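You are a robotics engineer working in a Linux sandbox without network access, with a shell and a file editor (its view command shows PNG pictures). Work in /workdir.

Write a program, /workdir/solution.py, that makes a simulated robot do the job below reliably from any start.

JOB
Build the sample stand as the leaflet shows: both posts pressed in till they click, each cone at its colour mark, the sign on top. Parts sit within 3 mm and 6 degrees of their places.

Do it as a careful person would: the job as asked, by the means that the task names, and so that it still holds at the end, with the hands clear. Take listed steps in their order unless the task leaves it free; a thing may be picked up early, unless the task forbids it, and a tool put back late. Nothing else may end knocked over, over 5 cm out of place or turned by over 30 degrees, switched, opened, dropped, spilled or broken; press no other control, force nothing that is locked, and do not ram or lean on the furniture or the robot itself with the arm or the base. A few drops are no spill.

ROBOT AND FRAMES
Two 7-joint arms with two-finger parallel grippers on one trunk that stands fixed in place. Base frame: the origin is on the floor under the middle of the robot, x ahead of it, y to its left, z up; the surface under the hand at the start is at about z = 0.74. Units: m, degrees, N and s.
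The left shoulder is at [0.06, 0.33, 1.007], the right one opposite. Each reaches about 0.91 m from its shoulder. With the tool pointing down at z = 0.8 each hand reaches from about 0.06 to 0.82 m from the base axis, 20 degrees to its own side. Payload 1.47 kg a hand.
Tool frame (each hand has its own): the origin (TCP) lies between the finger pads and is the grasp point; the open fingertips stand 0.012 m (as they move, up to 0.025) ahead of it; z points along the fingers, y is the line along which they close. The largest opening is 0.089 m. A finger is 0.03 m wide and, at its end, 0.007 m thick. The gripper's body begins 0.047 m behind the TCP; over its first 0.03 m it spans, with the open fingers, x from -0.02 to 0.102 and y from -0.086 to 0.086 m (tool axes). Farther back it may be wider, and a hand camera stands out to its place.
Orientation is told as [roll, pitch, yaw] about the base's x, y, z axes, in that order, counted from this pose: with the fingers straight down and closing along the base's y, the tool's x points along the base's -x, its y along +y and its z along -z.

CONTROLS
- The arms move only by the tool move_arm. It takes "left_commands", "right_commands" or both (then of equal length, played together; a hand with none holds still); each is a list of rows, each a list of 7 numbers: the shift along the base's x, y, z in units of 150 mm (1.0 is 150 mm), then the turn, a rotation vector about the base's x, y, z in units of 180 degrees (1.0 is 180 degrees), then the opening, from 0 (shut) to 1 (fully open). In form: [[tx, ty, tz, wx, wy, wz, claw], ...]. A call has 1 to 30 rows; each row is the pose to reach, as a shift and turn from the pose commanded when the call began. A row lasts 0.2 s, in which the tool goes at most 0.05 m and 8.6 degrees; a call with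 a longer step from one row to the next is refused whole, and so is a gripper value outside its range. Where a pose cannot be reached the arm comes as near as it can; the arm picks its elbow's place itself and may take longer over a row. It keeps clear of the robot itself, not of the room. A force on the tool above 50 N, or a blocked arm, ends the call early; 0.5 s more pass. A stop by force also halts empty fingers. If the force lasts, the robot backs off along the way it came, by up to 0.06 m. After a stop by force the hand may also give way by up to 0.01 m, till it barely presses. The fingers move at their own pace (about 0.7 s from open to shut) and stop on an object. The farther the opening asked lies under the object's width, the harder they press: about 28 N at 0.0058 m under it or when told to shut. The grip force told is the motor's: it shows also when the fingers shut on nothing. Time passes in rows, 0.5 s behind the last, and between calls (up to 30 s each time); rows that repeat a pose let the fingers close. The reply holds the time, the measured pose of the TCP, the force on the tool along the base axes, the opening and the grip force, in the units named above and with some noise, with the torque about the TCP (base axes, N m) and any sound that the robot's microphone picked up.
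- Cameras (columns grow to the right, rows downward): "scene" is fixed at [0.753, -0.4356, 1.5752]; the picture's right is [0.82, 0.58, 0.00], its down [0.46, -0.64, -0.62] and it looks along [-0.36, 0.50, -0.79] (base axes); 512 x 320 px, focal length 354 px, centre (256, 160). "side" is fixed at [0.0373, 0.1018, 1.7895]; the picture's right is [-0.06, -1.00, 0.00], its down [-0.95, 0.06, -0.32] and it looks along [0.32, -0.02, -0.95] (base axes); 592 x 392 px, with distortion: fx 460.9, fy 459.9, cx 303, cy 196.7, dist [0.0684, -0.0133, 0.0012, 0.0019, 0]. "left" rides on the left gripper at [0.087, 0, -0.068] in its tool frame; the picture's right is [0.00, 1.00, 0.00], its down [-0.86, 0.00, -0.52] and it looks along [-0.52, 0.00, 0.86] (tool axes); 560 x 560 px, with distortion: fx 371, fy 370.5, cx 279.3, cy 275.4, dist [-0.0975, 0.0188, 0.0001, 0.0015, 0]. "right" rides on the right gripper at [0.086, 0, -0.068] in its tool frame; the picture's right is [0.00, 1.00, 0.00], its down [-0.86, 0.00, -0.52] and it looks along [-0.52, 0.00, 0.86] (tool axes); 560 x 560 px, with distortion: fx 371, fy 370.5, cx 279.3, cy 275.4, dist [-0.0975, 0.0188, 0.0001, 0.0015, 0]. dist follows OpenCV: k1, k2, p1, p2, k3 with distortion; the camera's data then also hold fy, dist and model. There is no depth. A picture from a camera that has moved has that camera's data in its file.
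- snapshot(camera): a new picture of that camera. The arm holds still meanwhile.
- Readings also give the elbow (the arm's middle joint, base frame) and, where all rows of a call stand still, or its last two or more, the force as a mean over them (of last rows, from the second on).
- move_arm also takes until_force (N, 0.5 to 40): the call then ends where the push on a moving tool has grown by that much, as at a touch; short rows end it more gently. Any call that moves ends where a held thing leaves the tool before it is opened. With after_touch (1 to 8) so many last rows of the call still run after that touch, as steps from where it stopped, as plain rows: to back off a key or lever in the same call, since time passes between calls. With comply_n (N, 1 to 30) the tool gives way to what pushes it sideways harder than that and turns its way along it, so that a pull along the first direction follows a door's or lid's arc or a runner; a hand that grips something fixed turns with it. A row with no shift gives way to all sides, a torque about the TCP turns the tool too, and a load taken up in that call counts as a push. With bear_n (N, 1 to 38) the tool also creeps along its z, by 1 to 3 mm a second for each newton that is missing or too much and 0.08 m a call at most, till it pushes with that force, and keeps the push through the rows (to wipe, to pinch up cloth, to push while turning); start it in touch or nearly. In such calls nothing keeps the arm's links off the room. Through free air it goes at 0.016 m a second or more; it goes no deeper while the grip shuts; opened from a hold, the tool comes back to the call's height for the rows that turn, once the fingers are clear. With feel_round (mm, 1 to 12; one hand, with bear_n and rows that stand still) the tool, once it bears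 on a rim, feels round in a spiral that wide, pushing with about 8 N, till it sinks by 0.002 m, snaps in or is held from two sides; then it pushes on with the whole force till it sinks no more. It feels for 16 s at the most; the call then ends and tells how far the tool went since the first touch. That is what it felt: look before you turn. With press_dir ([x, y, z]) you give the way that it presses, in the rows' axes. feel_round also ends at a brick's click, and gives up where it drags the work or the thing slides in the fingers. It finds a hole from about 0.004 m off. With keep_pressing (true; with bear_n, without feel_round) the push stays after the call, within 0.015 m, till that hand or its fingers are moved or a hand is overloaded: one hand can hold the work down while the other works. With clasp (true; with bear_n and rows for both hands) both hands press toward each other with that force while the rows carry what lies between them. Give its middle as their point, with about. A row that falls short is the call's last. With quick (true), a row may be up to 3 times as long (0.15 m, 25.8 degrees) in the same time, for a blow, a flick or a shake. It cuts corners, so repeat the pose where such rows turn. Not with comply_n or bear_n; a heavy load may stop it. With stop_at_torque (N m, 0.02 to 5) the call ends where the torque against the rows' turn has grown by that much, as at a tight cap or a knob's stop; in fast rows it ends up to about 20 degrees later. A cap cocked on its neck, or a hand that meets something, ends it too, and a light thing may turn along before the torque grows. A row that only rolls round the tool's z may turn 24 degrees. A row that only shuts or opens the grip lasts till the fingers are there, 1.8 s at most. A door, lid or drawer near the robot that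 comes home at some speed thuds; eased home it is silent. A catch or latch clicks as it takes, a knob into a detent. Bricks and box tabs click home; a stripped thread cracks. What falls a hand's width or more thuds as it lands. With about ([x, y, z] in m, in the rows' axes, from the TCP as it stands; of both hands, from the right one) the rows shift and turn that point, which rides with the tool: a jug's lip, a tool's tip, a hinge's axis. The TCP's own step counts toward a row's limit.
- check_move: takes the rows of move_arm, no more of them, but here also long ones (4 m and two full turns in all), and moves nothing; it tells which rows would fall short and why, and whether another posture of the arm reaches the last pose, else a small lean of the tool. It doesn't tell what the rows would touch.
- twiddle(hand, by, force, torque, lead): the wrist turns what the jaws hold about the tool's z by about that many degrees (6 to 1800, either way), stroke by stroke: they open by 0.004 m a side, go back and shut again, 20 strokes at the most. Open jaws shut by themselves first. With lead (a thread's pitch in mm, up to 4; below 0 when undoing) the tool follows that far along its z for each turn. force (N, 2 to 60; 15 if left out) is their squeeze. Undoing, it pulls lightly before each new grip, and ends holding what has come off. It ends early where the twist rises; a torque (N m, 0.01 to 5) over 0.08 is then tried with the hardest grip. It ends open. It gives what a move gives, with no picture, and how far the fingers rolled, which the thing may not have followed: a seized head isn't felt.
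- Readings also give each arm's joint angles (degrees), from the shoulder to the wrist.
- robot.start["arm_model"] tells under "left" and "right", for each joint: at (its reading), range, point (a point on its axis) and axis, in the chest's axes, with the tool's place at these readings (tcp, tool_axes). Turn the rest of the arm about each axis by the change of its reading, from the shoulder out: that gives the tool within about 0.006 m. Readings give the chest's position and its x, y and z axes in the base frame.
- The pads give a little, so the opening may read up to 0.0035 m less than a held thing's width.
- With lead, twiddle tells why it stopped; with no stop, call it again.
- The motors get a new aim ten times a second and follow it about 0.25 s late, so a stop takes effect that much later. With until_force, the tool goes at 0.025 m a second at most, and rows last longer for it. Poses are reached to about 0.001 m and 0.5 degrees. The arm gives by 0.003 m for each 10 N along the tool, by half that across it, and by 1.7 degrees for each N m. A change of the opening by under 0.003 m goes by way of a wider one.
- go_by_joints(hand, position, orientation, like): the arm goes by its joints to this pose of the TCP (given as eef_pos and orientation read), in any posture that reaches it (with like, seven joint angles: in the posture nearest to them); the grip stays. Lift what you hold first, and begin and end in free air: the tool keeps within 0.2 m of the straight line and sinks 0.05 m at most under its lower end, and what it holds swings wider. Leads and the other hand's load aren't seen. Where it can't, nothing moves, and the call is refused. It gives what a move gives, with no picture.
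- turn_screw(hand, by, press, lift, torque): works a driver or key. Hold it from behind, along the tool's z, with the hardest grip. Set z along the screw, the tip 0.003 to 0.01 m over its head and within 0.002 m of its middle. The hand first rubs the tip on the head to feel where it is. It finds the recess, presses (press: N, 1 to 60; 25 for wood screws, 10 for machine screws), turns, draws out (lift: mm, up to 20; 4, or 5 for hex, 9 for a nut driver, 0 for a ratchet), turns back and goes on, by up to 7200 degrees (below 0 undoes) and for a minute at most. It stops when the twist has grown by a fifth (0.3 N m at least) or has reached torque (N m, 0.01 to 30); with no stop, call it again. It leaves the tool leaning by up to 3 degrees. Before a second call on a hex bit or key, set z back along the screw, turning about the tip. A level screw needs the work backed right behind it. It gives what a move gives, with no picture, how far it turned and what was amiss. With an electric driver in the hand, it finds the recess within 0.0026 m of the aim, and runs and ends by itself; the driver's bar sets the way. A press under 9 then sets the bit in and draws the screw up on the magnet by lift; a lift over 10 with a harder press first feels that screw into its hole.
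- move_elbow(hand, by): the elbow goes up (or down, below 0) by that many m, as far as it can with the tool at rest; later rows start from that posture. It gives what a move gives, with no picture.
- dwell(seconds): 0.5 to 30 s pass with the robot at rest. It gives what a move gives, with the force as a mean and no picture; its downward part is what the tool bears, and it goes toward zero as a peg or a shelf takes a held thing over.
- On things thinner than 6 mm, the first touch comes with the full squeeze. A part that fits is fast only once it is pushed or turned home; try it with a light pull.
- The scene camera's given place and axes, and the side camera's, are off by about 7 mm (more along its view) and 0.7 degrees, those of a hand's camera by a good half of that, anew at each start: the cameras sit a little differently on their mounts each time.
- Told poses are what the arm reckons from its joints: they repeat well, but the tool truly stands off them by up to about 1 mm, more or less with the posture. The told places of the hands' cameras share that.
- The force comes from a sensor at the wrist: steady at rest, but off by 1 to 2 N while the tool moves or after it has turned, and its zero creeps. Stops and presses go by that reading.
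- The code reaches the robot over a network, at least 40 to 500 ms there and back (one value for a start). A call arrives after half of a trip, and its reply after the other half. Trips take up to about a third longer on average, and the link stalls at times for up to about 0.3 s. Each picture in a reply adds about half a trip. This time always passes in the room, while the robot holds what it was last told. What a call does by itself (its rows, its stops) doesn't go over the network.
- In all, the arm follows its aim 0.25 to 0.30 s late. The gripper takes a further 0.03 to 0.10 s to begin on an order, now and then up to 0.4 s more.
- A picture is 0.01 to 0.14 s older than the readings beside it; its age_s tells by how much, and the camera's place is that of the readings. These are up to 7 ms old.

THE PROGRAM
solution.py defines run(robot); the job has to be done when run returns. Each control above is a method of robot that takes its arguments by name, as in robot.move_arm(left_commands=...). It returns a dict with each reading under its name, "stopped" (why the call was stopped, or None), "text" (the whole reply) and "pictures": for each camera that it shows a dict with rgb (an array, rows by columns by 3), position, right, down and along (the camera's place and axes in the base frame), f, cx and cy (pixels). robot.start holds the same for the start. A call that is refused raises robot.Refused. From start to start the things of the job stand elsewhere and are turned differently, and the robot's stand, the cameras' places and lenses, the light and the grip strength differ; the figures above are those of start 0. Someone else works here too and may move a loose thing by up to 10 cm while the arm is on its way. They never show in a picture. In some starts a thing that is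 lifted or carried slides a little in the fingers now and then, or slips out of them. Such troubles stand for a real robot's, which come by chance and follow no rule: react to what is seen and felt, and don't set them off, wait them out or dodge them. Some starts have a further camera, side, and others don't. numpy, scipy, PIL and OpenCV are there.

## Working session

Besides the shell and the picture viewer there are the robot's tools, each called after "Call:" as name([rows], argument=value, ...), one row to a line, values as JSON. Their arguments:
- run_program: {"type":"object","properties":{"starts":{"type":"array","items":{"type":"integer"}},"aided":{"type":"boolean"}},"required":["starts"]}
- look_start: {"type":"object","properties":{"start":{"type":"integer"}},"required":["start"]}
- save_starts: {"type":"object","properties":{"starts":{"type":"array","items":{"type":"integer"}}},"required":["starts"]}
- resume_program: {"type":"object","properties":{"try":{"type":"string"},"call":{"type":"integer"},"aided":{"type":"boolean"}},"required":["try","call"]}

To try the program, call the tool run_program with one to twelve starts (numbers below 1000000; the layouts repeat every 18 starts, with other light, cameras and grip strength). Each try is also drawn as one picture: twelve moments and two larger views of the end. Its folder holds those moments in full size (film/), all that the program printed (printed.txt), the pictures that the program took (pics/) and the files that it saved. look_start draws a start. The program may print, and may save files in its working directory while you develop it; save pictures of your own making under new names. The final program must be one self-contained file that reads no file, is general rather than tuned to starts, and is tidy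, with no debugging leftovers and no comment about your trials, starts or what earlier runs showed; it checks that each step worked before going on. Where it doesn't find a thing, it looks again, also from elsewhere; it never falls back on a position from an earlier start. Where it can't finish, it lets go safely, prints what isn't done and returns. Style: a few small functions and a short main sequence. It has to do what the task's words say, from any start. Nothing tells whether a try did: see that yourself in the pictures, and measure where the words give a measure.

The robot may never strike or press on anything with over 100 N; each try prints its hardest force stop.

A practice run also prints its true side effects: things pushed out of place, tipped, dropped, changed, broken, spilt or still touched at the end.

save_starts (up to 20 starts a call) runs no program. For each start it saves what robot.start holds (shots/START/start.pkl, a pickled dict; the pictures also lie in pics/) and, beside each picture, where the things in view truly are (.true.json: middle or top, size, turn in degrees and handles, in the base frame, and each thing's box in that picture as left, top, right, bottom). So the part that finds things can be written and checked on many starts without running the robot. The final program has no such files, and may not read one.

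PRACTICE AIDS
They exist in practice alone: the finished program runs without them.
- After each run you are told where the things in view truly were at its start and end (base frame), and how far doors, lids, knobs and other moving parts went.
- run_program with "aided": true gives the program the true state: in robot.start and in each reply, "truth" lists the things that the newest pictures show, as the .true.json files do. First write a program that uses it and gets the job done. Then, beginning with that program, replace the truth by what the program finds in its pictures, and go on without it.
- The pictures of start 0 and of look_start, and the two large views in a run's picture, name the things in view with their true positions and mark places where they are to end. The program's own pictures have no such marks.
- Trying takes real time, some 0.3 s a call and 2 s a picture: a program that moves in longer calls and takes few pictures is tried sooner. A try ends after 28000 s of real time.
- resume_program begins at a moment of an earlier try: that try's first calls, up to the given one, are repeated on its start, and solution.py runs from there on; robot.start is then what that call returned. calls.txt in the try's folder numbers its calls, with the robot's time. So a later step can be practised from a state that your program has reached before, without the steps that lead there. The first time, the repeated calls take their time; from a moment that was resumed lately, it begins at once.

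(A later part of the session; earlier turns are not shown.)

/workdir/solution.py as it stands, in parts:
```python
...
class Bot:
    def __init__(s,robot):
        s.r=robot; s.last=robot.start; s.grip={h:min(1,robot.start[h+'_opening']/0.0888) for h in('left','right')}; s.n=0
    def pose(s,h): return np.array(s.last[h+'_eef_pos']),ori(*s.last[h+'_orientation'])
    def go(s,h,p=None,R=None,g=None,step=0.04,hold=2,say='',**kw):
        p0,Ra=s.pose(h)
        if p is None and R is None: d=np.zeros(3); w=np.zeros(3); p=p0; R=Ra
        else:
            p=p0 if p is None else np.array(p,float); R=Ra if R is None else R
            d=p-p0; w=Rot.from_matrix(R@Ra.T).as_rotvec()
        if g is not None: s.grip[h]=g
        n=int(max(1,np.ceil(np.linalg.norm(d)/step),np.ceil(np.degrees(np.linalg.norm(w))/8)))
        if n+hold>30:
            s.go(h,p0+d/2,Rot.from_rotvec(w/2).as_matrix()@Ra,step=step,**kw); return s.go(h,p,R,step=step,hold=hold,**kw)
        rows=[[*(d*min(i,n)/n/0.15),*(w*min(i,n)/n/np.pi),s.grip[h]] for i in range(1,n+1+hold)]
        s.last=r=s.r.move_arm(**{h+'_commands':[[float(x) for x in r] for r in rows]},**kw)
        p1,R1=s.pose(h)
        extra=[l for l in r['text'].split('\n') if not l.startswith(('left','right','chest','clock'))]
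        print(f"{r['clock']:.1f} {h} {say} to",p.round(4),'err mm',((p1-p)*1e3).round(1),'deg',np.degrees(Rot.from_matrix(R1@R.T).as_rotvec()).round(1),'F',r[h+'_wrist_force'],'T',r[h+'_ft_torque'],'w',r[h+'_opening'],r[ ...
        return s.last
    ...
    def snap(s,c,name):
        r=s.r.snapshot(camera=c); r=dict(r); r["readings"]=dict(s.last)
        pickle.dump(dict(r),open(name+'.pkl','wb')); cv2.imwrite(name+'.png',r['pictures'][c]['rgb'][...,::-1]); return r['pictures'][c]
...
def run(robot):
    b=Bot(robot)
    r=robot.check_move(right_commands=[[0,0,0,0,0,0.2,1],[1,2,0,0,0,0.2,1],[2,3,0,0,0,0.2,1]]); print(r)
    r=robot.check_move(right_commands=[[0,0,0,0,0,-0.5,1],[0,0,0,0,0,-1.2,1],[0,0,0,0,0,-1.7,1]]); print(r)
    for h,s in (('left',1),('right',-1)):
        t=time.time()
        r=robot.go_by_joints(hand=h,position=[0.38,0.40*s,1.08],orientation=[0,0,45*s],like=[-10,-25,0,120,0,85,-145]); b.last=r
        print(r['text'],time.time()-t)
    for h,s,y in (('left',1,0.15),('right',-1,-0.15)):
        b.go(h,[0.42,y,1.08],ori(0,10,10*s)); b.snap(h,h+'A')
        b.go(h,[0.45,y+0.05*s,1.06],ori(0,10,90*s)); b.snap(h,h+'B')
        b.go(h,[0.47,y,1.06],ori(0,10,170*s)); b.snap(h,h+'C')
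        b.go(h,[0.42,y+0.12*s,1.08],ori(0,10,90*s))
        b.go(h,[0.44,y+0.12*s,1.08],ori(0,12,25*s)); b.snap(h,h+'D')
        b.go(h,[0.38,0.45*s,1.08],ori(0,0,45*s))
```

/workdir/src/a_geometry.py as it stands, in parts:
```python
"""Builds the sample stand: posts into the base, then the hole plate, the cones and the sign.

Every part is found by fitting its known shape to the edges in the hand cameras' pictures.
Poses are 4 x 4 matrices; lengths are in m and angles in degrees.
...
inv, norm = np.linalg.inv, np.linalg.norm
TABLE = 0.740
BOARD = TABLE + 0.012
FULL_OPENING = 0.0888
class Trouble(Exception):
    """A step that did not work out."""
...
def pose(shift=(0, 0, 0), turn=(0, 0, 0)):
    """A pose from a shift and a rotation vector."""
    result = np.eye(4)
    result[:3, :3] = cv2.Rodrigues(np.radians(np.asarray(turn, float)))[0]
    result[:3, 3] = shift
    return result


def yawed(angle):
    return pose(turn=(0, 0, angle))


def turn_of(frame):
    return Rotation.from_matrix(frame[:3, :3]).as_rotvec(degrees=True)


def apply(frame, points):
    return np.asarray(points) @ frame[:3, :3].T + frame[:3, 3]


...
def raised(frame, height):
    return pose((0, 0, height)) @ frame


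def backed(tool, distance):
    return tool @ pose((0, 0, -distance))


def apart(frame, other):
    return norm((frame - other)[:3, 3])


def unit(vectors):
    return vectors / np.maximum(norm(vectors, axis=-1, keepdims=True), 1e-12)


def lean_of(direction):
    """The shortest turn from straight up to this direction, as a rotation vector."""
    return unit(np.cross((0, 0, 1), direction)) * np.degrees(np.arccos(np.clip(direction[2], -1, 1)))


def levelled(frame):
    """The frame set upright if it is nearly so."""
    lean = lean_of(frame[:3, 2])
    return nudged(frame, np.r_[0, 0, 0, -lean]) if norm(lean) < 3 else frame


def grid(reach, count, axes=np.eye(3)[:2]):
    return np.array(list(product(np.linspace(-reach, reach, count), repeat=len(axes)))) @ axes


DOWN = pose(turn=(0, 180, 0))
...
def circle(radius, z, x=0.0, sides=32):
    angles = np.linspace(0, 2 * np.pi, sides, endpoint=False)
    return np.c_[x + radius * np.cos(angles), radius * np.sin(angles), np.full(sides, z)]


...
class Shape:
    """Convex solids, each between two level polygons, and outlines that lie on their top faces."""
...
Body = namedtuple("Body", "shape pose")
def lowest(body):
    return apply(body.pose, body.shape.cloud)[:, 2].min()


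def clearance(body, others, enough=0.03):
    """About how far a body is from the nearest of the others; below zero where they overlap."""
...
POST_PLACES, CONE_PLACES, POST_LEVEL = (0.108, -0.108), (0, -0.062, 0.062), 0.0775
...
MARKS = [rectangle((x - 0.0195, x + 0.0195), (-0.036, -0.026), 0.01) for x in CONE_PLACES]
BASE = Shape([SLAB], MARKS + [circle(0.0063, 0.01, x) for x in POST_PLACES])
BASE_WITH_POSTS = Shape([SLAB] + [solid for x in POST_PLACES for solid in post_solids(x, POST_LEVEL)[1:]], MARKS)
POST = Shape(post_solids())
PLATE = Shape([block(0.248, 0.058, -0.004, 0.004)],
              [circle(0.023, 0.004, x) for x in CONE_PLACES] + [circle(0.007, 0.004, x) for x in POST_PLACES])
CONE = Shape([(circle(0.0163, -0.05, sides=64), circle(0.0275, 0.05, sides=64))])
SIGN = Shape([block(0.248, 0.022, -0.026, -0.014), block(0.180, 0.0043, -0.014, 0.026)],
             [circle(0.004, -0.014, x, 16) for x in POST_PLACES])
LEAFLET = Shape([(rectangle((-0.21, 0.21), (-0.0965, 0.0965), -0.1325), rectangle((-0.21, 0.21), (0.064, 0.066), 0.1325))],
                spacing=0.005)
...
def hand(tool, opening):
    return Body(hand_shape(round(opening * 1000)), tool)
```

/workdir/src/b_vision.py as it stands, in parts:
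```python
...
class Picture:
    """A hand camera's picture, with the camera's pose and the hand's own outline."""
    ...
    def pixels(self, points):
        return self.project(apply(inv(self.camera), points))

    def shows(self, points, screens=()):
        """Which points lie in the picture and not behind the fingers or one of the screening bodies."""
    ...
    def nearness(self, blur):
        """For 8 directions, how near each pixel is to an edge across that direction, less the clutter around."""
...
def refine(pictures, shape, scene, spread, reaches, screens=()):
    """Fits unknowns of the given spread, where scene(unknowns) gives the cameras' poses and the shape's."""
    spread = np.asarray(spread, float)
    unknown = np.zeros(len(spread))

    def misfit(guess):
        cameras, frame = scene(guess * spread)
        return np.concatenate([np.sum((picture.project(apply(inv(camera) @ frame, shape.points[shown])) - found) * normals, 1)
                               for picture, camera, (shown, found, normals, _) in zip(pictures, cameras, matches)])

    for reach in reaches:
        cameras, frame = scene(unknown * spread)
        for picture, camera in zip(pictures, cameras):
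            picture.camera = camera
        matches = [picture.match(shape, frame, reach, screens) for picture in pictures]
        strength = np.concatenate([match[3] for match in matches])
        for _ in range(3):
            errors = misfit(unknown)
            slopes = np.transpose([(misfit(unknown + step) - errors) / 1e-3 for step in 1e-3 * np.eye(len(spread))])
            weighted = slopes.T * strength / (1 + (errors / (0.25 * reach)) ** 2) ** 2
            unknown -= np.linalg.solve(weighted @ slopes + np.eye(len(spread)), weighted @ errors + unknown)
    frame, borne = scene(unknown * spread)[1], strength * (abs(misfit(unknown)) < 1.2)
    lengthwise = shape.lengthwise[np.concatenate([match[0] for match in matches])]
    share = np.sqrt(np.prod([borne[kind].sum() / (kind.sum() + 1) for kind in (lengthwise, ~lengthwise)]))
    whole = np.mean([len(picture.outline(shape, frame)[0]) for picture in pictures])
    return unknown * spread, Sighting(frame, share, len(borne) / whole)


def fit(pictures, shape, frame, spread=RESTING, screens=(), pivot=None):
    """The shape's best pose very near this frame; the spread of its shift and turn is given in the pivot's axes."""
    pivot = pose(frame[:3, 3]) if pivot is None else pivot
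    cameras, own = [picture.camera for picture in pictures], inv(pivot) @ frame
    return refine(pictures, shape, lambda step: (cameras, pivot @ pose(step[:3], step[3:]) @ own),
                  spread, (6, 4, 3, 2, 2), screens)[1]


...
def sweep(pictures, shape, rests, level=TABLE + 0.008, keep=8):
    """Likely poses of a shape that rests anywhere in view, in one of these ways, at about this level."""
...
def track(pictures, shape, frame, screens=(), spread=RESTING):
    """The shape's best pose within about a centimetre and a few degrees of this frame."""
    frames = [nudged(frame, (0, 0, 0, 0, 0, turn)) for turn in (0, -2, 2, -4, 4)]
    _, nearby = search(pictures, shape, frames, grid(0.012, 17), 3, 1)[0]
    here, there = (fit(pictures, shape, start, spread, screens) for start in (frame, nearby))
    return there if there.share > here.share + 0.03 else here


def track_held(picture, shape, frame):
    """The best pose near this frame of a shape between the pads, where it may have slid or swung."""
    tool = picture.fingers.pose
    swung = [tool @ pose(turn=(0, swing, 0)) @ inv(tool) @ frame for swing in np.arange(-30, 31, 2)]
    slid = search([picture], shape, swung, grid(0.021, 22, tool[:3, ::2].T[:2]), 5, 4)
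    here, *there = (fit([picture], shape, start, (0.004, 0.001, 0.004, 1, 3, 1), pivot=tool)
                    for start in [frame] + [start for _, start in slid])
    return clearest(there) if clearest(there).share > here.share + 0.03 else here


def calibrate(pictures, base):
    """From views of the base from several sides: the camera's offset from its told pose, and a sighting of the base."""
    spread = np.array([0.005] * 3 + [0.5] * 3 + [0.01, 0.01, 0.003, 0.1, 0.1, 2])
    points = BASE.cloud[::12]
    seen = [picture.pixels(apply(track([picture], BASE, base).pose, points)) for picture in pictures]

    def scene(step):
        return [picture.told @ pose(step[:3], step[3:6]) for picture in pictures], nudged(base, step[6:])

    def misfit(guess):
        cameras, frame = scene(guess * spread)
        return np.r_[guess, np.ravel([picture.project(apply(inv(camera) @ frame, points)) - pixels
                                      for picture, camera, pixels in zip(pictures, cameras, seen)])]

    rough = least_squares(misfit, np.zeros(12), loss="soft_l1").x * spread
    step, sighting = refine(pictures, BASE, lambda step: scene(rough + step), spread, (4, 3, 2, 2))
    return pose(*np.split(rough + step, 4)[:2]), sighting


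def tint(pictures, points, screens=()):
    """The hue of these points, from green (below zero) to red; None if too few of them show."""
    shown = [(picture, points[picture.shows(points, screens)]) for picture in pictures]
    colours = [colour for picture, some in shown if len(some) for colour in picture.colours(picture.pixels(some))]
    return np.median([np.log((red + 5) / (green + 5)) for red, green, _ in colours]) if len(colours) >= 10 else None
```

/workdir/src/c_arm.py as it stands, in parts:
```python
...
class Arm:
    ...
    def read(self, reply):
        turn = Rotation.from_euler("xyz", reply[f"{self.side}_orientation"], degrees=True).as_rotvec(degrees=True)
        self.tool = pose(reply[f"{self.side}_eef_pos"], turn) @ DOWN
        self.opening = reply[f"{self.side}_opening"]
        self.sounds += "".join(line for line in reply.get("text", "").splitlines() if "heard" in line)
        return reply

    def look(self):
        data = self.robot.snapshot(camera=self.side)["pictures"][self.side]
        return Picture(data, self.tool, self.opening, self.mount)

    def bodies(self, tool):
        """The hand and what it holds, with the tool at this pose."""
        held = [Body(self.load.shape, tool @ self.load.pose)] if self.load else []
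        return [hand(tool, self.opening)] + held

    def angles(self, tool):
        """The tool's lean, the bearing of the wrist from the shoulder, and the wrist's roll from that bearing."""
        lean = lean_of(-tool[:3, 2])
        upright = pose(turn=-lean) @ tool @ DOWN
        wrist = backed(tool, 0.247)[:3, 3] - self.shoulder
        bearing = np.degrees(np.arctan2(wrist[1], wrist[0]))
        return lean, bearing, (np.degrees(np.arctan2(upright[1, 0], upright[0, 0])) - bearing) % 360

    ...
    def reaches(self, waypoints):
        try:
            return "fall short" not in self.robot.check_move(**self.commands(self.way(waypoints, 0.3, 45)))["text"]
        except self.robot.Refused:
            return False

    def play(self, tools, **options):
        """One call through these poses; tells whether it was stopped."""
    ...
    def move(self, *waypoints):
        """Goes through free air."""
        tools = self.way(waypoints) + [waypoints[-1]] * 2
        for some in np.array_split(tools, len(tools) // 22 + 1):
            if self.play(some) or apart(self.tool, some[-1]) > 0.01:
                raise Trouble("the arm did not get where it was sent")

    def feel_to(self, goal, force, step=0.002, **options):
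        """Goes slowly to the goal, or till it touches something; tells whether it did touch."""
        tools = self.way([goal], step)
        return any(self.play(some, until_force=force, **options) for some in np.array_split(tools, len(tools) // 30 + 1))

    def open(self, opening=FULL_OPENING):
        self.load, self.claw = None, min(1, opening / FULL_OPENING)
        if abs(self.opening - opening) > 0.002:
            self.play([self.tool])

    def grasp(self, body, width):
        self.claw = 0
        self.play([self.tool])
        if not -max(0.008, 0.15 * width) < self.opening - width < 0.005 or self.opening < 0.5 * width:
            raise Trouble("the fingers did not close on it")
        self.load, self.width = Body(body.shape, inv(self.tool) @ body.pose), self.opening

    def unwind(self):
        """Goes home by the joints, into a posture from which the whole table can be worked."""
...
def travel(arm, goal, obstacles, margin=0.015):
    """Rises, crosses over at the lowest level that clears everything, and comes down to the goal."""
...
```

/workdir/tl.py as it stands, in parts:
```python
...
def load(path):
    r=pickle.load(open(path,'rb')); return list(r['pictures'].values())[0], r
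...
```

```bash
cd /workdir; ls runs/006_start0/pics | head; df -h . | tail -1; cat > src/d_cell.py <<'E'
# ---------------------------------------------------------------- the things on the table

Grip = namedtuple("Grip", "held width")  # the part's pose in the tool's axes, and its width between the pads
Kind = namedtuple("Kind", "shape least_share rests turns grips entry")  # entry: how far over its seat a part engages


def grip(width, height, lean=0, depth=0.0, along=0.0):
    """A grip across a part's y axis, at this point of it and this far ahead of the TCP."""
    return Grip(inv(backed(pose((along, 0, height), (0, lean, 0)) @ DOWN, depth)), width)


def resting(height, yaws=(0,), turn=(0, 0, 0)):
    return [yawed(yaw) @ pose((0, 0, height), turn) for yaw in yaws]


ROUND, ENDWISE = range(0, 360, 15), (0, 180)
BASES = Kind(BASE, 0.6, [resting(0.01, range(0, 360, 8))], (), (), 0)
LEAFLETS = Kind(LEAFLET, 0.6, [resting(0.1305, range(-120, -59, 4))], (), (), 0)
POSTS = Kind(POST, 0.42, [resting(0.0855), resting(0.009, range(0, 360, 8), (0, 93, 0))], ROUND,
             [grip(0.013, 0.0495, lean) for lean in (0, 20, -20)]
             + [grip(0.013, 0.04, -45, 0.030), grip(0.013, 0, 90, 0.019), grip(0.013, 0, -90, 0.019)], 0.014)
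PLATES = Kind(PLATE, 0.6, [resting(0.014, range(0, 180, 6))], ENDWISE,
              [grip(0.058, 0, lean, depth, 0.012) for lean in (0, 20, -20) for depth in (0.010, 0.019)], 0.104)
CONES = Kind(CONE, 0.5, [resting(0.05), resting(0.0217, range(0, 360, 12), (0, 83.6, 0))], ROUND,
             [grip(0.054, 0.045, lean) for lean in (0, 20, -20)]
             + [grip(0.054, 0.040, lean, depth) for lean in (-35, -45, 50) for depth in (0.006, 0.013)]
             + [grip(width, height, lean, 0.013) for width, height in ((0.046, 0), (0.041, -0.025)) for lean in (84, -84)], 0.053)
SIGNS = Kind(SIGN, 0.55, [resting(0.028, range(0, 180, 6))], ENDWISE,
             [grip(0.0043, 0.017), grip(0.0043, 0.019, 15), grip(0.0043, 0.019, -15)], 0.014)


class Thing:
    def __init__(self, name, kind, seat=None, mark=None):
        self.name, self.kind, self.shape, self.mark = name, kind, kind.shape, mark
        self.seat = None if seat is None else pose(seat)  # in the base's axes
        self.pose, self.seated, self.clicked = None, False, False


class Cell:
    """The robot's arms, and what is known of the things around them."""

    def __init__(self, robot):
        self.arms = [Arm(robot, "left"), Arm(robot, "right")]
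        self.base, self.leaflet = Thing("base", BASES), Thing("leaflet", LEAFLETS)
        self.posts = [Thing(f"post {i + 1}", POSTS, (x, 0, POST_LEVEL)) for i, x in enumerate(POST_PLACES)]
        self.plate, self.sign = Thing("hole plate", PLATES, (0, 0, 0.059)), Thing("sign", SIGNS, (0, 0, 0.171))
        self.cones = [Thing(f"cone {i + 1}", CONES, (x, 0, 0.060), i) for i, x in enumerate(CONE_PLACES)]
        self.parts = [*self.posts, self.plate, *self.cones, self.sign]

    def known(self, *without):
        return [thing for thing in [self.base, self.leaflet, *self.parts] if thing.pose is not None and thing not in without]

    def seat(self, part):
        return self.base.pose @ part.seat

    def put(self, thing, frame):
        """Notes where a thing is; what sits in the base goes with the base."""
        thing.pose = frame
        for part in self.parts:
            if part.seated:
                part.pose = self.seat(part)

    def arms_for(self, thing):
        return sorted(self.arms, key=lambda arm: 0 if thing.pose is None else norm(arm.shoulder - thing.pose[:3, 3]))

    def use(self, chosen):
        """Sends every other arm home."""
        for arm in self.arms:
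            if arm is not chosen and apart(arm.tool, arm.home) > 0.02:
                travel(arm, arm.home, self.known())
        return chosen


# ---------------------------------------------------------------- finding

def view(cell, arm, spot, roll, slant=0.0, level=1.05):
    """A picture of a spot on the table from above; the hand stands slant, or as much as it must, toward the shoulder."""
    inward = unit((arm.shoulder - spot) * (1, 1, 0))
    yaw = np.degrees(np.arctan2(-inward[1], -inward[0])) + arm.outward * roll
    for pull in np.arange(slant, 0.8, 0.02):
        place = np.r_[(spot + pull * inward)[:2], level]
        tool = pose(place, lean_of(unit(min(pull, 0.13) * inward + (0, 0, 0.29)))) @ yawed(yaw) @ DOWN
        if arm.stretch(tool) < 0.95 and place[0] < 0.6:
            break
    cell.use(arm).open()
    travel(arm, tool, cell.known())
    return arm.look()


def mark_of(arm, pictures, frame, screens):
    """The number of the base's mark whose colour a cone at this frame has."""
    wall = np.vstack([circle(0.0222 + 0.112 * z, z) for z in np.linspace(-0.04, 0.04, 9)])
    hue = tint(pictures, apply(frame, wall), [*screens, Body(INNER_CONE, frame)])
    return None if hue is None else np.argmin(abs(np.array(arm.mark_tints) - hue))


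def accept(cell, arm, thing, pictures, sightings, others, least_views):
    """Takes the clearest sighting that can be this thing; tells whether there was one."""
    for sighting in sorted(sightings, key=lambda sighting: -sighting.share):
        if sighting.share < thing.kind.least_share or sighting.views < least_views:
            continue
        at_seat = any(apart(sighting.pose, cell.seat(part)) < 0.02 for part in cell.parts
                      if part.kind is thing.kind and not part.seated or part is thing) if thing.seat is not None else False
        solid = [other for other in others if other.kind is thing.kind or not (at_seat or thing is cell.base)]
        if clearance(Body(thing.shape, sighting.pose), solid) < -0.005:
            continue
        if thing.mark is None or mark_of(arm, pictures, sighting.pose, others) == thing.mark:
            cell.put(thing, levelled(sighting.pose))
            return True
    return False


def update(cell, arm, things, pictures):
    """Finds things in the pictures, where they were or else anywhere in view; returns those that it does not find."""
    missing = []
    for thing in things:
        others = cell.known(thing)
        sightings = [] if thing.pose is None else [track(pictures, thing.shape, thing.pose, others)]
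        if not accept(cell, arm, thing, pictures, sightings, others, 0.3):
            missing.append(thing)
    for kind in [thing.kind for thing in {thing.shape: thing for thing in missing}.values() if len(pictures) > 1]:
        for rests in kind.rests:
            wanted = [thing for thing in missing if thing.kind is kind]
            frames = sweep(pictures, kind.shape, rests) if wanted else []
            sightings = [fit(pictures, kind.shape, frame, screens=cell.known(*missing)) for frame in frames]
            for thing in wanted:
                if accept(cell, arm, thing, pictures, sightings, cell.known(*missing), 0.4 if thing is cell.leaflet else 1.1):
                    missing.remove(thing)
    return missing


def locate(cell, thing):
    """Looks where a thing was and then all over the table, till it is found; also notes what else has moved."""
    spots = [] if thing.pose is None else [thing.pose[:3, 3]] * 3
    spots += [np.array([x, y, TABLE]) for x, y in (
        (0.45, 0.05), (0.45, 0.05), (0.35, 0.3), (0.55, 0.3), (0.55, -0.05), (0.55, -0.3), (0.4, -0.4), (0.33, -0.2), (0.33, 0))]
    arm, pictures = cell.arms_for(thing)[0], []
    for spot, roll in zip(spots, cycle((50, 140, 200, 100))):
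        if spot[1] * arm.outward < -0.25 and cell.base.pose is not None:
            arm, pictures = cell.arms[arm is cell.arms[0]], []
        pictures = [*pictures[-2:], view(cell, arm, spot, roll)]
        loose = [part for part in cell.parts if part in cell.known(thing) and not part.seated
                 and pictures[-1].shows(apply(part.pose, part.shape.cloud), cell.known(part)).mean() > 0.8]
        missing = update(cell, arm, [thing, *loose], pictures)
        if not missing or thing not in missing and len(pictures) > 1:
            return
    thing.pose = None
    raise Trouble(f"the {thing.name} is nowhere to be seen")


def calibrate_camera(cell, arm):
    """Learns how the arm's camera sits on the hand and how the base's marks look in it; returns the pictures."""
    for _ in range(3):
        pictures = [view(cell, arm, cell.base.pose[:3, 3], *where) for where in (
            (210, 0.13, 1.0), (130, 0, 1.0), (100, 0.15, 1.02), (40, 0, 1.05))]
        mount, sighting = calibrate(pictures, cell.base.pose)
        if sighting.share > 0.65:
            arm.mount = mount
            cell.put(cell.base, levelled(sighting.pose))
            patches = [grid(0.003, 4) * (4, 1, 0) + mark.mean(0) for mark in MARKS]
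            arm.mark_tints = [tint(pictures, apply(cell.base.pose, patch)) for patch in patches]
            return pictures
        locate(cell, cell.base)
    raise Trouble("the base does not show clearly")


def survey(cell):
    """Calibrates both cameras and finds every part."""
    for arm in cell.arms:
        arm.unwind()
    locate(cell, cell.base)
    for arm in cell.arms:
        pictures = calibrate_camera(cell, arm)[2:]
        beside = cell.base.pose[:3, 3] + (0, 0.22 * arm.outward, 0)
        pictures += [view(cell, arm, beside + (ahead, 0, 0), roll) for ahead, roll in ((0.04, 35), (-0.04, 130))]
        update(cell, arm, [thing for thing in [*cell.parts, cell.leaflet] if thing.pose is None], pictures)
    for part in cell.parts:
        if part.pose is None:
            locate(cell, part)


E
cat > src/e_task.py <<'E'
# ---------------------------------------------------------------- planning

def clear_opening(width, gap):
    return min(FULL_OPENING, width + 2 * gap)


def holds(cell, arm, part, frame, held, openings, rise):
    """The tool poses, handiest first, at which a hand with the part held so has it at this frame."""
    floor, options = min(BOARD, lowest(Body(part.shape, frame))) + 0.0005, []
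    for tool in (frame @ yawed(turn) @ inv(held) for turn in part.kind.turns):
        lean, _, roll = arm.angles(tool)
        stretch = max(arm.stretch(tool), arm.stretch(raised(tool, rise)))
        if norm(lean) > 56 or not 25 < roll < 335 or stretch > 1:
            continue
        hands = [hand(tool, opening) for opening in openings]
        room = min(clearance(body, cell.known(part)) for body in hands)
        if room > 0.002 and min(map(lowest, hands)) > floor:
            cost = norm(lean) / 15 + 20 * max(0, stretch - 0.9) + max(0, 0.02 - room) / 0.005
            options.append((cost + abs((arm.outward * roll) % 360 - 100) / 150, tool))
    return [tool for _, tool in sorted(options, key=lambda option: option[0])]


def pick_holds(cell, arm, part, frame, grip):
    return holds(cell, arm, part, frame, grip.held, (grip.width, clear_opening(grip.width, 0.012)), 0.07)


def place_holds(cell, arm, part, frame, grip):
    return holds(cell, arm, part, frame, grip.held, (grip.width, clear_opening(grip.width, 0.006)), part.kind.entry + 0.06)


def grips_between(cell, arm, part, start, end):
    """Yields (grip, tool at the start, tool at the end) for the grips that suit both of the part's poses."""
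    for grip in part.kind.grips:
        picks = pick_holds(cell, arm, part, start, grip)
        places = place_holds(cell, arm, part, end, grip) if picks else []
        for first, last in product(picks[:4:3] if len(picks) > 3 else picks, places[:4:3] if len(places) > 3 else places):
            yield grip, first, last


def plan(cell, part, end):
    """An arm, a grip and a tool pose with which the part can be taken to this pose; None if there are none."""
    for arm in cell.arms_for(part):
        for grip, first, last in grips_between(cell, arm, part, part.pose, end):
            if arm.reaches([backed(first, 0.06), first, raised(first, 0.07), raised(last, part.kind.entry + 0.05), last]):
                return arm, grip, first
    return None


def free_rests(cell, part):
    """Poses at which the part could lie on a bare patch of the table or the board, the barest first."""
    arm = cell.arms_for(part)[0]
    pictures = [view(cell, arm, part.pose[:3, 3], roll) for roll in (50, 140)]
    edges = [cv2.dilate(np.uint8(picture.nearness(2.5).max(0) > 0.5), np.ones((3, 3))) for picture in pictures]
    known = cv2.convexHull(np.float32([thing.pose[:2, 3] for thing in cell.known()]))
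    footprint, options = part.shape.cloud[::4] * (1.5, 1.5, 1.25), []
    for shift, rest in product(grid(0.24, 17), part.kind.rests[-1][::3]):
        frame = pose(np.r_[(part.pose[:3, 3] + shift)[:2], BOARD]) @ rest
        points = apply(frame, footprint) * (1, 1, 0) + (0, 0, BOARD - 0.004)
        if cv2.pointPolygonTest(known, tuple(frame[:2, 3]), True) < -0.04:
            continue
        seen = [(picture, found) for picture, found in zip(pictures, edges) if picture.shows(points).all()]
        busy = [found[tuple(np.int32(picture.pixels(points) + 1.5).T[::-1])].mean() for picture, found in seen]
        if busy and min(busy) < 0.02 and clearance(Body(part.shape, frame), cell.known(part)) > 0.025:
            options.append((min(busy) + 0.05 * norm(shift), frame))
    return [frame for _, frame in sorted(options, key=lambda option: option[0])]


def plan_regrip(cell, part):
    """A pose to lay the part down at, from which it can be taken to its seat, and the plan for getting it there."""
    for rest in free_rests(cell, part):
        if any(next(grips_between(cell, arm, part, rest, cell.seat(part)), None) for arm in cell.arms):
            chosen = plan(cell, part, rest)
            if chosen:
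                return rest, chosen
    raise Trouble("no grip takes it to its place")


# ---------------------------------------------------------------- handling

def pick(cell, arm, part, grip, tool):
    """Takes the part, looking at it from just above and once more before the fingers close."""
    held = inv(tool) @ part.pose
    travel(cell.use(arm), backed(tool, 0.06), cell.known())
    arm.open(clear_opening(grip.width, 0.012))
    for distance in (0.06, 0):
        sighting = track([arm.look()], part.shape, part.pose, cell.known(part))
        if sighting.share < part.kind.least_share:
            raise Trouble("it is no longer where it was")
        part.pose = levelled(sighting.pose)
        tool = part.pose @ inv(held)
        if apart(arm.tool, backed(tool, distance)) > 0.0015:
            arm.feel_to(backed(tool, distance), 5)
        if distance:
            arm.feel_to(tool, 5, 0.004)
        if apart(arm.tool, tool) > 0.005:
            raise Trouble("the fingers met something on their way")
    arm.grasp(part, grip.width)
    part.seated = False
    arm.move(raised(arm.tool, 0.04))


def check_load(arm, part):
    """Measures how the part lies in the fingers now; returns the picture."""
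    picture = arm.look()
    sighting = track_held(picture, part.shape, arm.tool @ arm.load.pose)
    if sighting.share < 0.35:
        raise Trouble("it does not lie properly in the fingers")
    part.pose, arm.load = sighting.pose, Body(part.shape, inv(arm.tool) @ sighting.pose)
    return picture


def carry(cell, arm, part, frame, height, aside=(0, 0, 0)):
    """Brings the part over this pose; returns that pose turned as the part will go into it."""
    check_load(arm, part)
    for tool in place_holds(cell, arm, part, frame, Grip(arm.load.pose, arm.width))[:6]:
        over = pose(aside) @ raised(tool, height)
        if arm.reaches([raised(over, 0.04), tool]):
            travel(arm, over, cell.known(part))
            return tool @ arm.load.pose
    raise Trouble("it cannot be put down as it is held")


def measure_stand(cell, part, picture):
    """The base's pose in this picture, taken from the posts too once they stand in it."""
    shape, members = (BASE_WITH_POSTS, cell.posts) if all(post.seated for post in cell.posts) else (BASE, [])
    sighting = track([picture], shape, cell.base.pose, cell.known(cell.base, *members), (0.003, 0.003, 0.002, 0.3, 0.3, 1))
    if sighting.share < 0.5:
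        raise Trouble("the base is no longer where it was")
    cell.put(cell.base, levelled(sighting.pose))
    return sighting.pose


def insert(arm, part, goal):
    """Lowers the part into its seat, feeling round where it catches; tells whether it got there."""
    arm.sounds = ""
    for spiral in (2, 4, 0):
        short = (arm.tool - goal)[2, 3]
        arm.feel_to(raised(arm.tool, -short - 0.005), 4)
        if (arm.tool - goal)[2, 3] < 0.004:
            break
        if not spiral:
            return False
        arm.play([arm.tool] * 3, bear_n=8, feel_round=spiral, press_dir=[0, 0, -1])
    if part.kind is POSTS:
        for force in (8, 14):
            if not arm.sounds:
                arm.feel_to(raised(arm.tool, -0.006), force, 0.001)
        part.clicked = bool(arm.sounds)
    return True


def fit_in(cell, arm, part):
    """Carries the held part to the stand, lines it up by what the camera shows, and seats it."""
    entry, front = part.kind.entry, cell.base.pose[:3, 1] * -np.sign(cell.base.pose[0, 1])
    for _ in range(3):
        turned = inv(cell.base.pose) @ carry(cell, arm, part, cell.seat(part), entry + 0.02, 0.065 * front)
        seat = measure_stand(cell, part, check_load(arm, part)) @ turned
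        for height in (entry + 0.015, entry + 0.005):
            arm.move(raised(seat @ inv(arm.load.pose), height))
            if height > entry + 0.01:
                check_load(arm, part)
        if insert(arm, part, seat @ inv(arm.load.pose)):
            return
        arm.move(raised(arm.tool, max(0.02, entry + 0.02 - (arm.tool @ arm.load.pose - seat)[2, 3])))
    raise Trouble("it does not go into its place")


def lay_down(cell, arm, part, frame):
    frame = carry(cell, arm, part, frame, 0.03)
    check_load(arm, part)
    arm.move(raised(frame @ inv(arm.load.pose), 0.015))
    arm.feel_to(raised(arm.tool, -0.04), 3)


def let_go(arm, part):
    """Opens the fingers and draws the hand back."""
    if arm.load:
        part.pose = arm.tool @ arm.load.pose
    arm.open(min(FULL_OPENING, arm.opening + 0.012))
    if arm.tool[2, 3] < 0.98:
        arm.move(backed(arm.tool, 0.05))


def set_aside(cell, arm, part, origin):
    """Gets rid of a held part gently: where it was taken from if that can be, else right below."""
    try:
        lay_down(cell, arm, part, origin)
    except Trouble:
        if arm.load:
            arm.feel_to(raised(arm.tool, TABLE - lowest(arm.bodies(arm.tool)[1])), 3, 0.003)


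def move_part(cell, part):
    """Takes the part to its seat, or, if no grip allows that, lays it down so that one will."""
    origin, rest, chosen = part.pose, None, plan(cell, part, cell.seat(part))
    if not chosen:
        rest, chosen = plan_regrip(cell, part)
    arm, grip, tool = chosen
    try:
        pick(cell, arm, part, grip, tool)
        fit_in(cell, arm, part) if rest is None else lay_down(cell, arm, part, rest)
    except Trouble:
        if arm.load:
            set_aside(cell, arm, part, origin)
        raise
    finally:
        let_go(arm, part)


def is_seated(cell, part):
    error = inv(cell.seat(part)) @ part.pose
    return (norm(error[:2, 3]) < 0.003 and abs(error[2, 3]) < 0.004 and norm(lean_of(error[:3, 2])) < 5
            and (part.kind.turns is ROUND or abs(error[0, 1]) < 0.05) and (part.clicked or part.kind is not POSTS))


def mount(cell, part, attempts=6):
    """Works on a part till a look at it shows it in its seat."""
    for attempt in range(attempts + 1):
        try:
            locate(cell, part)
            part.seated = is_seated(cell, part)
            if part.seated:
                return
            if attempt < attempts:
                move_part(cell, part)
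        except Trouble as trouble:
            print(f"{part.name}: {trouble}")
    raise Trouble(f"the {part.name} could not be put in its place")


def run(robot):
    cell = Cell(robot)
    try:
        survey(cell)
        lying_first = sorted(cell.cones, key=lambda cone: cone.pose[2, 2] > 0.9)
        for part in [*cell.posts, cell.plate, *lying_first, cell.sign]:
            mount(cell, part)
        print("The stand is built.")
    except Trouble as trouble:
        print(f"Stopped: {trouble}. Not in place:", ", ".join(part.name for part in cell.parts if not part.seated))
    try:
        cell.use(None)
    except Trouble as trouble:
        print(f"The hands could not be parked: {trouble}.")
E
python - <<'E'
s=open('/workdir/src/a_geometry.py').read()
s=s.replace("SIGN = Shape(","INNER_CONE = Shape([(circle(0.0155, -0.05), circle(0.0267, 0.05))])\nSIGN = Shape(")
open('/workdir/src/a_geometry.py','w').write(s)
s=open('/workdir/src/b_vision.py').read()
s=s.replace("[borne[kind].sum() / (kind.sum() + 1) for kind","[(borne[kind].sum() + 3) / (kind.sum() + 5) for kind")
open('/workdir/src/b_vision.py','w').write(s)
E
cat > src/z_dev.py <<'E'


# ================================================================ development hooks
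import pickle as _pk, time as _tm, traceback as _tb
_log = open("log.txt", "w"); _rec = []; _st = {"pic": 0, "calls": 0, "clock": 0, "truth": {}}
def L(*a): print(f"[{_st['calls']} {_st['clock']:.0f}s cpu{_tm.process_time():.0f}]", *a, file=_log, flush=True)
def fm(T): return f"({T[0,3]:.4f},{T[1,3]:.4f},{T[2,3]:.4f}) tilt{norm(lean_of(T[:3,2])):.1f} yaw{np.degrees(np.arctan2(T[1,0],T[0,0])):.1f}"
class _Robot:
    def __init__(s, r): s.r = r; s.start = r.start; s.Refused = r.Refused
    def __getattr__(s, name):
        def call(**kw):
            _st["calls"] += 1
            try: r = getattr(s.r, name)(**kw)
            except s.r.Refused as e: L(name, "REFUSED", e); raise
            _st["clock"] = r.get("clock", _st["clock"])
            if name == "check_move":
                if "fall short" in r["text"]: L("check", r["text"][:260].replace("\n", " "))
            elif name != "snapshot":
                h = kw.get("hand") or ("left" if "left_commands" in kw else "right")
                ex = [l[:330 if "feel_round" in kw else 60] for l in r["text"].split("\n") if not l.startswith(("left", "right", "chest", "clock"))]
                L(" ", h[0], len(kw.get(h + "_commands", [])), {k: v for k, v in kw.items() if "commands" not in k and k not in ("like", "hand", "press_dir")} or "", r[h + "_eef_pos"], r[h + "_orientation"], "F", r[h + "_wrist_force"], "w", r[h + "_opening"], *ex)
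            return r
        return call
_look = Arm.look
def _look2(s):
    r = s.robot.snapshot(camera=s.side); d = r["pictures"][s.side]; _st["pic"] += 1
    p = Picture(d, s.tool, s.opening, s.mount); p.n = _st["pic"]
    _rec.append(dict(n=p.n, data={**{k: v for k, v in d.items() if k != "rgb"}, "png": cv2.imencode(".png", np.asarray(d["rgb"]))[1]}, tool=s.tool, opening=s.opening, mount=s.mount, side=s.side, truth=r.get("truth"),
                     known=[(t.name, t.pose, t.seated) for t in _st["cell"].known()], load=s.load and s.load.pose))
    L("  picture", p.n); return p
Arm.look = _look2
_names = {id(v): k for k, v in list(globals().items()) if isinstance(v, Shape)}
def _wrap(name, before=None, after=None):
    f = globals()[name]
    def g(*a, **k):
        if before: L(name, before(*a, **k))
        try: r = f(*a, **k)
        except Trouble as t: L(name, "TROUBLE", t); raise
        if after: L(name, "->", after(r, *a, **k))
        return r
    globals()[name] = g
def _sg(s): return f"{fm(s.pose)} share {s.share:.2f} views {s.views:.1f}"
_wrap("track", after=lambda r, P, sh, *a, **k: f"{_names[id(sh)]} {_sg(r)}")
_wrap("track_held", after=lambda r, p, sh, f: f"{_names[id(sh)]} {_sg(r)} moved(tool) {((inv(p.fingers.pose) @ (r.pose - f))[:3, 3] * 1e3).round(1)} {(p.fingers.pose[:3, :3].T @ turn_of(r.pose @ inv(f))).round(1)}")
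_wrap("calibrate", after=lambda r, *a: f"{(r[0][:3, 3] * 1e3).round(1)} {turn_of(r[0]).round(2)} {_sg(r[1])}")
_wrap("accept", after=lambda r, c, a, t, P, S, *x: f"{t.name} {r and fm(t.pose)} of " + " ".join(f"{s.share:.2f}/{s.views:.1f}" for s in sorted(S, key=lambda s: -s.share)[:5]))
_wrap("mount", before=lambda c, p, *a: "=========== " + p.name)
_wrap("plan", after=lambda r, c, p, e: r and f"{r[0].side} grip {[g is r[1] for g in p.kind.grips].index(True)} {fm(r[2] @ DOWN)}")
_wrap("plan_regrip", after=lambda r, *a: fm(r[0]))
_wrap("free_rests", after=lambda r, *a: len(r))
_wrap("insert", before=lambda a, p, g, *x: f"goal {fm(g @ DOWN)} off {((a.tool - g)[:3, 3] * 1e3).round(1)} {turn_of(a.tool @ inv(g)).round(2)}", after=lambda r, a, p, g, *x: f"{r} off {((a.tool - g)[:3, 3] * 1e3).round(1)} {turn_of(a.tool @ inv(g)).round(2)}")
_wrap("is_seated", after=lambda r, c, p: f"{r} {((inv(c.seat(p)) @ p.pose)[:3, 3] * 1e3).round(1)}")
_wrap("mark_of", after=lambda r, a, *x: f"{r}")
_wrap("tint", after=lambda r, *x: r and round(float(r), 2))
for _n in ("pick", "fit_in", "lay_down", "locate", "set_aside"): _wrap(_n)
_cell_init = Cell.__init__
def _ci(s, r): _cell_init(s, r); _st["cell"] = s
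Cell.__init__ = _ci
_run = run
def run(robot):
    try: _run(_Robot(robot))
    except Exception: L(_tb.format_exc()); print(_tb.format_exc()[-900:])
    finally:
        _pk.dump(_rec, open("rec.pkl", "wb")); print("calls", _st["calls"], "pictures", _st["pic"], "clock", _st["clock"], "cpu", round(_tm.process_time()))
E
cat > mk.sh <<'E'
#!/bin/bash
cd /workdir
if [ "$1" = final ]; then cat src/[a-y]_*.py > solution.py; else cat src/[a-y]_*.py src/z_dev.py $1 > solution.py; fi
python -m py_compile solution.py && wc -l solution.py
E
chmod +x mk.sh; ./mk.sh; time python -c "from dv import *"; python -m pyflakes solution.py 2>/dev/null | head
```

```text
000_left.json
000_left.png
000_right.json
000_right.png
000_scene.json
000_scene.png
000_side.json
000_side.png
007_left.json
007_left.png
/dev/vda        252G  1.8G   80G   3% /
1040 solution.py
real	0m1.095s
user	0m0.713s
sys	0m0.158s
```

Call:
run_program(starts=[4])

```text
start 4: the program ran to its end; ended at 215 s after 76 calls; force stops 0; side effects: none; picture: runs/007_start4/film.png
truly, at the start (base frame, m): white hole plate middle [0.29, 0.21, 0.768], turned -90.0 degrees; red sample cone middle [0.445, -0.195, 0.802], turned -90.0 degrees; cream sample cone middle [0.385, -0.12, 0.802], turned -90.0 degrees; green sample cone middle [0.522, -0.162, 0.802], turned 94.0 degrees; header sign middle [0.29, -0.08, 0.778], turned -90.0 degrees; wooden post middle [0.405, 0.26, 0.835], turned -90.0 degrees; wooden post middle [0.495, 0.26, 0.835], turned -90.0 degrees; slate stand base middle [0.435, 0.07, 0.762], turned -90.0 degrees; sample kit board middle [0.405, 0.07, 0.754], turned -90.0 degrees; stand leaflet middle [0.717, 0.137, 0.873], turned -95.0 degrees
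truly, at the end (base frame, m): white hole plate middle [0.29, 0.21, 0.768], turned -90.0 degrees; red sample cone middle [0.445, -0.195, 0.802], turned -90.0 degrees; cream sample cone middle [0.385, -0.12, 0.802], turned -90.0 degrees; green sample cone middle [0.522, -0.162, 0.802], turned 94.0 degrees; header sign middle [0.29, -0.08, 0.778], turned -90.0 degrees; wooden post middle [0.405, 0.26, 0.835], turned -90.0 degrees; wooden post middle [0.495, 0.26, 0.835], turned -90.0 degrees; blue tape gun middle [0.399, 0.679, 0.769], turned 10.0 degrees
post 1: no grip takes it to its place
post 1: no grip takes it to its place
post 1: no grip takes it to its place
post 1: no grip takes it to its place
post 1: no grip takes it to its place
post 1: no grip takes it to its place
Stopped: the post 1 could not be put in its place. Not in place: post 1, post 2, hole plate, cone 1, cone 2, cone 3, sign
calls 76 pictures 35 clock 214.9 cpu 73
```

```bash
cd /workdir; cut -c1-230 runs/007_start4/log.txt | head -120
```

```text
[1 2s cpu1]   l 0 {'position': [0.38, 0.4, 1.08], 'orientation': [0, 0, 45]} [0.38, 0.4005, 1.0803] [0.1, 0.1, 45.0] F [0.4, 0.7, 0.0] w 0.0888
[2 4s cpu1]   r 0 {'position': [0.38, -0.4, 1.08], 'orientation': [0, 0, -45]} [0.3802, -0.3999, 1.0801] [-0.1, -0.2, -45.1] F [-0.2, 0.3, -0.9] w 0.0888
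[3 7s cpu1]   r 9  [0.3195, -0.4696, 1.0799] [0.2, 0.3, -75.0] F [-0.2, 0.2, -0.6] w 0.0888
[4 10s cpu1]   l 15  [0.4497, 0.0493, 1.0495] [-0.1, -0.3, 14.3] F [0.4, 0.4, 0.2] w 0.0888
[5 10s cpu1]   picture 1
[5 10s cpu1] accept -> base False of 
[6 15s cpu1]   l 17  [0.4504, 0.0501, 1.0503] [0.0, 0.2, 104.2] F [0.8, 1.0, -0.5] w 0.0888
[7 15s cpu1]   picture 2
[7 15s cpu1] accept -> base False of 
[7 15s cpu6] accept -> base (0.4311,0.0643,0.7633) tilt0.0 yaw-90.2 of 0.61/2.0 0.43/2.0 0.31/1.8 0.27/1.9 0.25/1.7
[8 24s cpu6]   l 17  [0.3256, 0.1407, 0.9996] [12.7, 20.7, 176.7] F [0.5, 1.6, -0.4] w 0.0888
[9 24s cpu6]   picture 3
[10 29s cpu6]   l 18  [0.4308, 0.0638, 1.0003] [-0.2, 0.1, 94.6] F [0.9, 0.9, -0.4] w 0.0888
[11 29s cpu6]   picture 4
[12 32s cpu6]   l 12  [0.3091, 0.1515, 1.0201] [-23.8, 3.9, 63.8] F [0.3, 0.5, -0.1] w 0.0888
[13 32s cpu6]   picture 5
[14 36s cpu6]   l 16  [0.4312, 0.0647, 1.0496] [0.2, 0.4, 4.3] F [-0.4, -0.1, 0.1] w 0.0888
[15 36s cpu6]   picture 6
[15 36s cpu6] track -> BASE (0.4411,0.0741,0.7655) tilt0.2 yaw-90.2 share 0.90 views 1.0
[15 36s cpu6] track -> BASE (0.4410,0.0646,0.7634) tilt0.4 yaw-90.4 share 0.90 views 0.9
[15 36s cpu6] track -> BASE (0.4368,0.0620,0.7654) tilt0.0 yaw-90.4 share 0.94 views 1.0
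[15 36s cpu6] track -> BASE (0.4302,0.0649,0.7638) tilt0.6 yaw-90.2 share 0.94 views 1.0
[15 36s cpu7] calibrate -> [4.6 2.6 2.7] [-0.35  0.46 -1.33] (0.4355,0.0701,0.7636) tilt0.0 yaw-88.9 share 0.93 views 3.9
[15 36s cpu7] tint -> 0.0
[15 36s cpu7] tint -> 0.72
[15 36s cpu7] tint -> -0.37
[16 40s cpu7]   l 11  [0.4748, 0.2899, 1.05] [-0.2, -0.3, 29.2] F [0.3, 0.3, 0.3] w 0.0888
[17 40s cpu7]   picture 7
[18 44s cpu7]   l 17  [0.3962, 0.2905, 1.0507] [0.0, 0.1, 123.6] F [1.1, 0.9, -0.5] w 0.0888
[19 44s cpu7]   picture 8
[19 44s cpu7] accept -> post 1 False of 
[19 44s cpu7] accept -> post 2 False of 
[19 44s cpu7] accept -> hole plate False of 
[19 44s cpu7] accept -> cone 1 False of 
[19 44s cpu7] accept -> cone 2 False of 
[19 44s cpu7] accept -> cone 3 False of 
[19 44s cpu7] accept -> sign False of 
[19 44s cpu7] accept -> leaflet False of 
[19 44s cpu9] accept -> post 1 (0.4906,0.2605,0.8383) tilt0.0 yaw4.2 of 0.49/4.0 0.43/3.6 0.39/1.2 0.34/1.0 0.28/2.4
[19 44s cpu9] accept -> post 2 (0.4906,0.2605,0.8383) tilt0.0 yaw4.2 of 0.49/4.0 0.43/3.6 0.39/1.2 0.34/1.0 0.28/2.4
[19 44s cpu17] accept -> hole plate False of 0.51/2.3 0.41/2.2 0.33/2.9 0.31/2.5 0.29/2.7
[19 44s cpu18] accept -> cone 1 False of 0.74/0.8 0.71/0.8 0.37/1.2 0.29/1.8 0.27/2.0
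[19 44s cpu18] accept -> cone 2 False of 0.74/0.8 0.71/0.8 0.37/1.2 0.29/1.8 0.27/2.0
[19 44s cpu18] accept -> cone 3 False of 0.74/0.8 0.71/0.8 0.37/1.2 0.29/1.8 0.27/2.0
[19 44s cpu26] accept -> cone 1 False of 0.45/1.8 0.45/2.3 0.41/3.0 0.41/2.4 0.38/2.8
[19 44s cpu26] accept -> cone 2 False of 0.45/1.8 0.45/2.3 0.41/3.0 0.41/2.4 0.38/2.8
[19 44s cpu26] accept -> cone 3 False of 0.45/1.8 0.45/2.3 0.41/3.0 0.41/2.4 0.38/2.8
[19 44s cpu35] accept -> sign False of 0.42/1.6 0.41/1.2 0.39/1.6 0.35/2.9 0.29/2.4
[19 44s cpu39] accept -> leaflet (0.7134,0.1421,0.8805) tilt0.0 yaw-93.9 of 0.92/1.0 0.57/0.8 0.55/0.9 0.47/0.7 0.40/0.9
[20 77s cpu39]   l 11  [0.3201, 0.469, 1.0791] [0.3, -0.1, 74.9] F [0.4, 0.5, 0.0] w 0.0888
[21 82s cpu39]   r 19  [0.3467, -0.0254, 1.0] [-12.7, 20.5, -165.4] F [-0.1, 0.1, -1.4] w 0.0888
[22 82s cpu39]   picture 9
[23 86s cpu39]   r 18  [0.4357, 0.0701, 0.9993] [0.2, 0.1, -83.3] F [-0.4, 0.3, -0.9] w 0.0888
[24 86s cpu39]   picture 10
[25 90s cpu40]   r 12  [0.3329, -0.0392, 1.0206] [23.6, 4.0, -52.4] F [-0.2, -0.2, -0.8] w 0.0888
[26 90s cpu40]   picture 11
[27 94s cpu40]   r 16  [0.4353, 0.0706, 1.0502] [-0.2, 0.1, 7.1] F [0.2, -0.4, 0.0] w 0.0888
[28 94s cpu40]   picture 12
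[28 94s cpu40] track -> BASE (0.4347,0.0681,0.7625) tilt0.8 yaw-90.3 share 0.89 views 1.0
[28 94s cpu40] track -> BASE (0.4350,0.0693,0.7601) tilt0.4 yaw-90.0 share 0.87 views 0.9
[28 94s cpu40] track -> BASE (0.4355,0.0699,0.7622) tilt0.8 yaw-90.2 share 0.93 views 1.0
[28 94s cpu40] track -> BASE (0.4344,0.0707,0.7616) tilt0.6 yaw-90.1 share 0.91 views 1.0
[28 94s cpu40] calibrate -> [ 2.2 -0.9  0.4] [-0.09 -0.43 -0.42] (0.4345,0.0694,0.7610) tilt0.1 yaw-89.9 share 0.91 views 3.9
[28 94s cpu40] tint -> 0.05
[28 94s cpu40] tint -> 0.73
[28 94s cpu40] tint -> -0.33
[29 98s cpu40]   r 11  [0.4746, -0.1509, 1.0498] [0.1, 0.2, -11.5] F [-0.1, -0.2, -0.5] w 0.0888
[30 98s cpu40]   picture 13
[31 102s cpu40]   r 17  [0.3947, -0.1506, 1.0506] [0.0, -0.4, -102.0] F [-0.2, -0.4, -0.9] w 0.0888
[32 102s cpu40]   picture 14
[32 102s cpu40] accept -> hole plate False of 
[32 102s cpu40] accept -> cone 1 False of 
[32 102s cpu40] accept -> cone 2 False of 
[32 102s cpu40] accept -> cone 3 False of 
[32 102s cpu40] accept -> sign False of 
[32 102s cpu49] accept -> hole plate False of 0.66/1.0 0.44/1.4 0.39/1.1 0.32/0.5 0.30/1.6
[32 102s cpu51] tint -> -0.15
[32 102s cpu51] mark_of -> 2
[32 102s cpu51] tint -> 0.16
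[32 102s cpu51] mark_of -> 0
[32 102s cpu51] accept -> cone 1 (0.3845,-0.1204,0.8029) tilt0.0 yaw-2.0 of 0.83/3.8 0.80/3.8 0.76/3.3 0.60/0.0 0.32/1.7
[32 102s cpu51] tint -> -0.15
[32 102s cpu51] mark_of -> 2
[32 102s cpu51] tint -> 0.17
[32 102s cpu51] mark_of -> 0
[32 102s cpu51] tint -> 0.66
[32 102s cpu51] mark_of -> 1
[32 102s cpu51] accept -> cone 2 (0.4446,-0.1957,0.8027) tilt0.0 yaw-4.5 of 0.83/3.8 0.80/3.8 0.76/3.3 0.60/0.0 0.32/1.7
[32 102s cpu51] tint -> -0.15
[32 102s cpu51] mark_of -> 2
[32 102s cpu51] accept -> cone 3 (0.5218,-0.1625,0.8024) tilt0.0 yaw4.2 of 0.83/3.8 0.80/3.8 0.76/3.3 0.60/0.0 0.32/1.7
[32 102s cpu60] accept -> sign (0.2895,-0.0806,0.7784) tilt0.0 yaw90.0 of 0.85/1.8 0.37/2.1 0.29/2.1 0.29/2.0 0.23/1.8
[33 126s cpu60]   r 14  [0.3197, -0.4697, 1.0797] [0.0, 0.2, -74.8] F [-0.4, 0.1, -1.3] w 0.0888
[34 130s cpu60]   l 17  [0.45, 0.0505, 1.0506] [-0.3, 0.3, 14.4] F [-0.1, 0.1, 0.2] w 0.0888
[35 130s cpu61]   picture 15
[35 130s cpu61] accept -> hole plate False of 
[35 130s cpu61] track -> CONE (0.5272,-0.1610,0.8039) tilt0.6 yaw0.2 share 0.73 views 0.7
[35 130s cpu61] tint -> -0.25
[35 130s cpu61] mark_of -> 2
[35 130s cpu61] accept -> cone 3 (0.5272,-0.1610,0.8039) tilt0.0 yaw0.2 of 0.73/0.7
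[36 134s cpu61]   l 17  [0.4501, 0.0503, 1.0497] [0.3, 0.0, 104.2] F [0.9, 0.8, -0.2] w 0.0888
[37 134s cpu61]   picture 16
[37 134s cpu61] accept -> hole plate False of 
[37 134s cpu64] accept -> hole plate (0.2865,0.2084,0.7665) tilt0.0 yaw91.0 of 0.86/1.4 0.58/1.4 0.46/0.8 0.45/0.9 0.39/0.6
[37 134s cpu64] mount =========== post 1
[38 142s cpu64]   l 13  [0.4899, 0.2599, 1.0503] [-0.2, -0.1, 41.0] F [0.5, 0.5, 0.1] w 0.0888
[39 142s cpu65]   picture 17
[39 142s cpu65] track -> POST (0.4940,0.2606,0.8380) tilt0.8 yaw6.2 share 0.71 views 0.4
[39 142s cpu65] accept -> post 1 (0.4940,0.2606,0.8380) tilt0.0 yaw6.2 of 0.71/0.4
[39 142s cpu65] is_seated -> False [-299.1   59.7   -0.5]
[39 142s cpu65] plan -> None
[40 144s cpu65]   l 5  [0.4945, 0.2603, 1.0503] [0.0, -0.2, 40.8] F [0.2, 0.3, -0.2] w 0.0888
[41 144s cpu65]   picture 18
[42 148s cpu65]   l 17  [0.4941, 0.261, 1.0497] [0.2, 0.2, 130.7] F [1.0, 1.0, -0.4] w 0.0888
[43 148s cpu65]   picture 19
[43 148s cpu66] free_rests -> 0
[43 148s cpu66] plan_regrip TROUBLE no grip takes it to its place
[44 153s cpu66]   l 17  [0.4943, 0.2606, 1.05] [-0.3, 0.0, 41.3] F [0.6, 0.4, 0.0] w 0.0888
[45 153s cpu66]   picture 20
[45 153s cpu66] track -> POST (0.4945,0.2604,0.8377) tilt0.8 yaw6.2 share 0.66 views 0.4
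```

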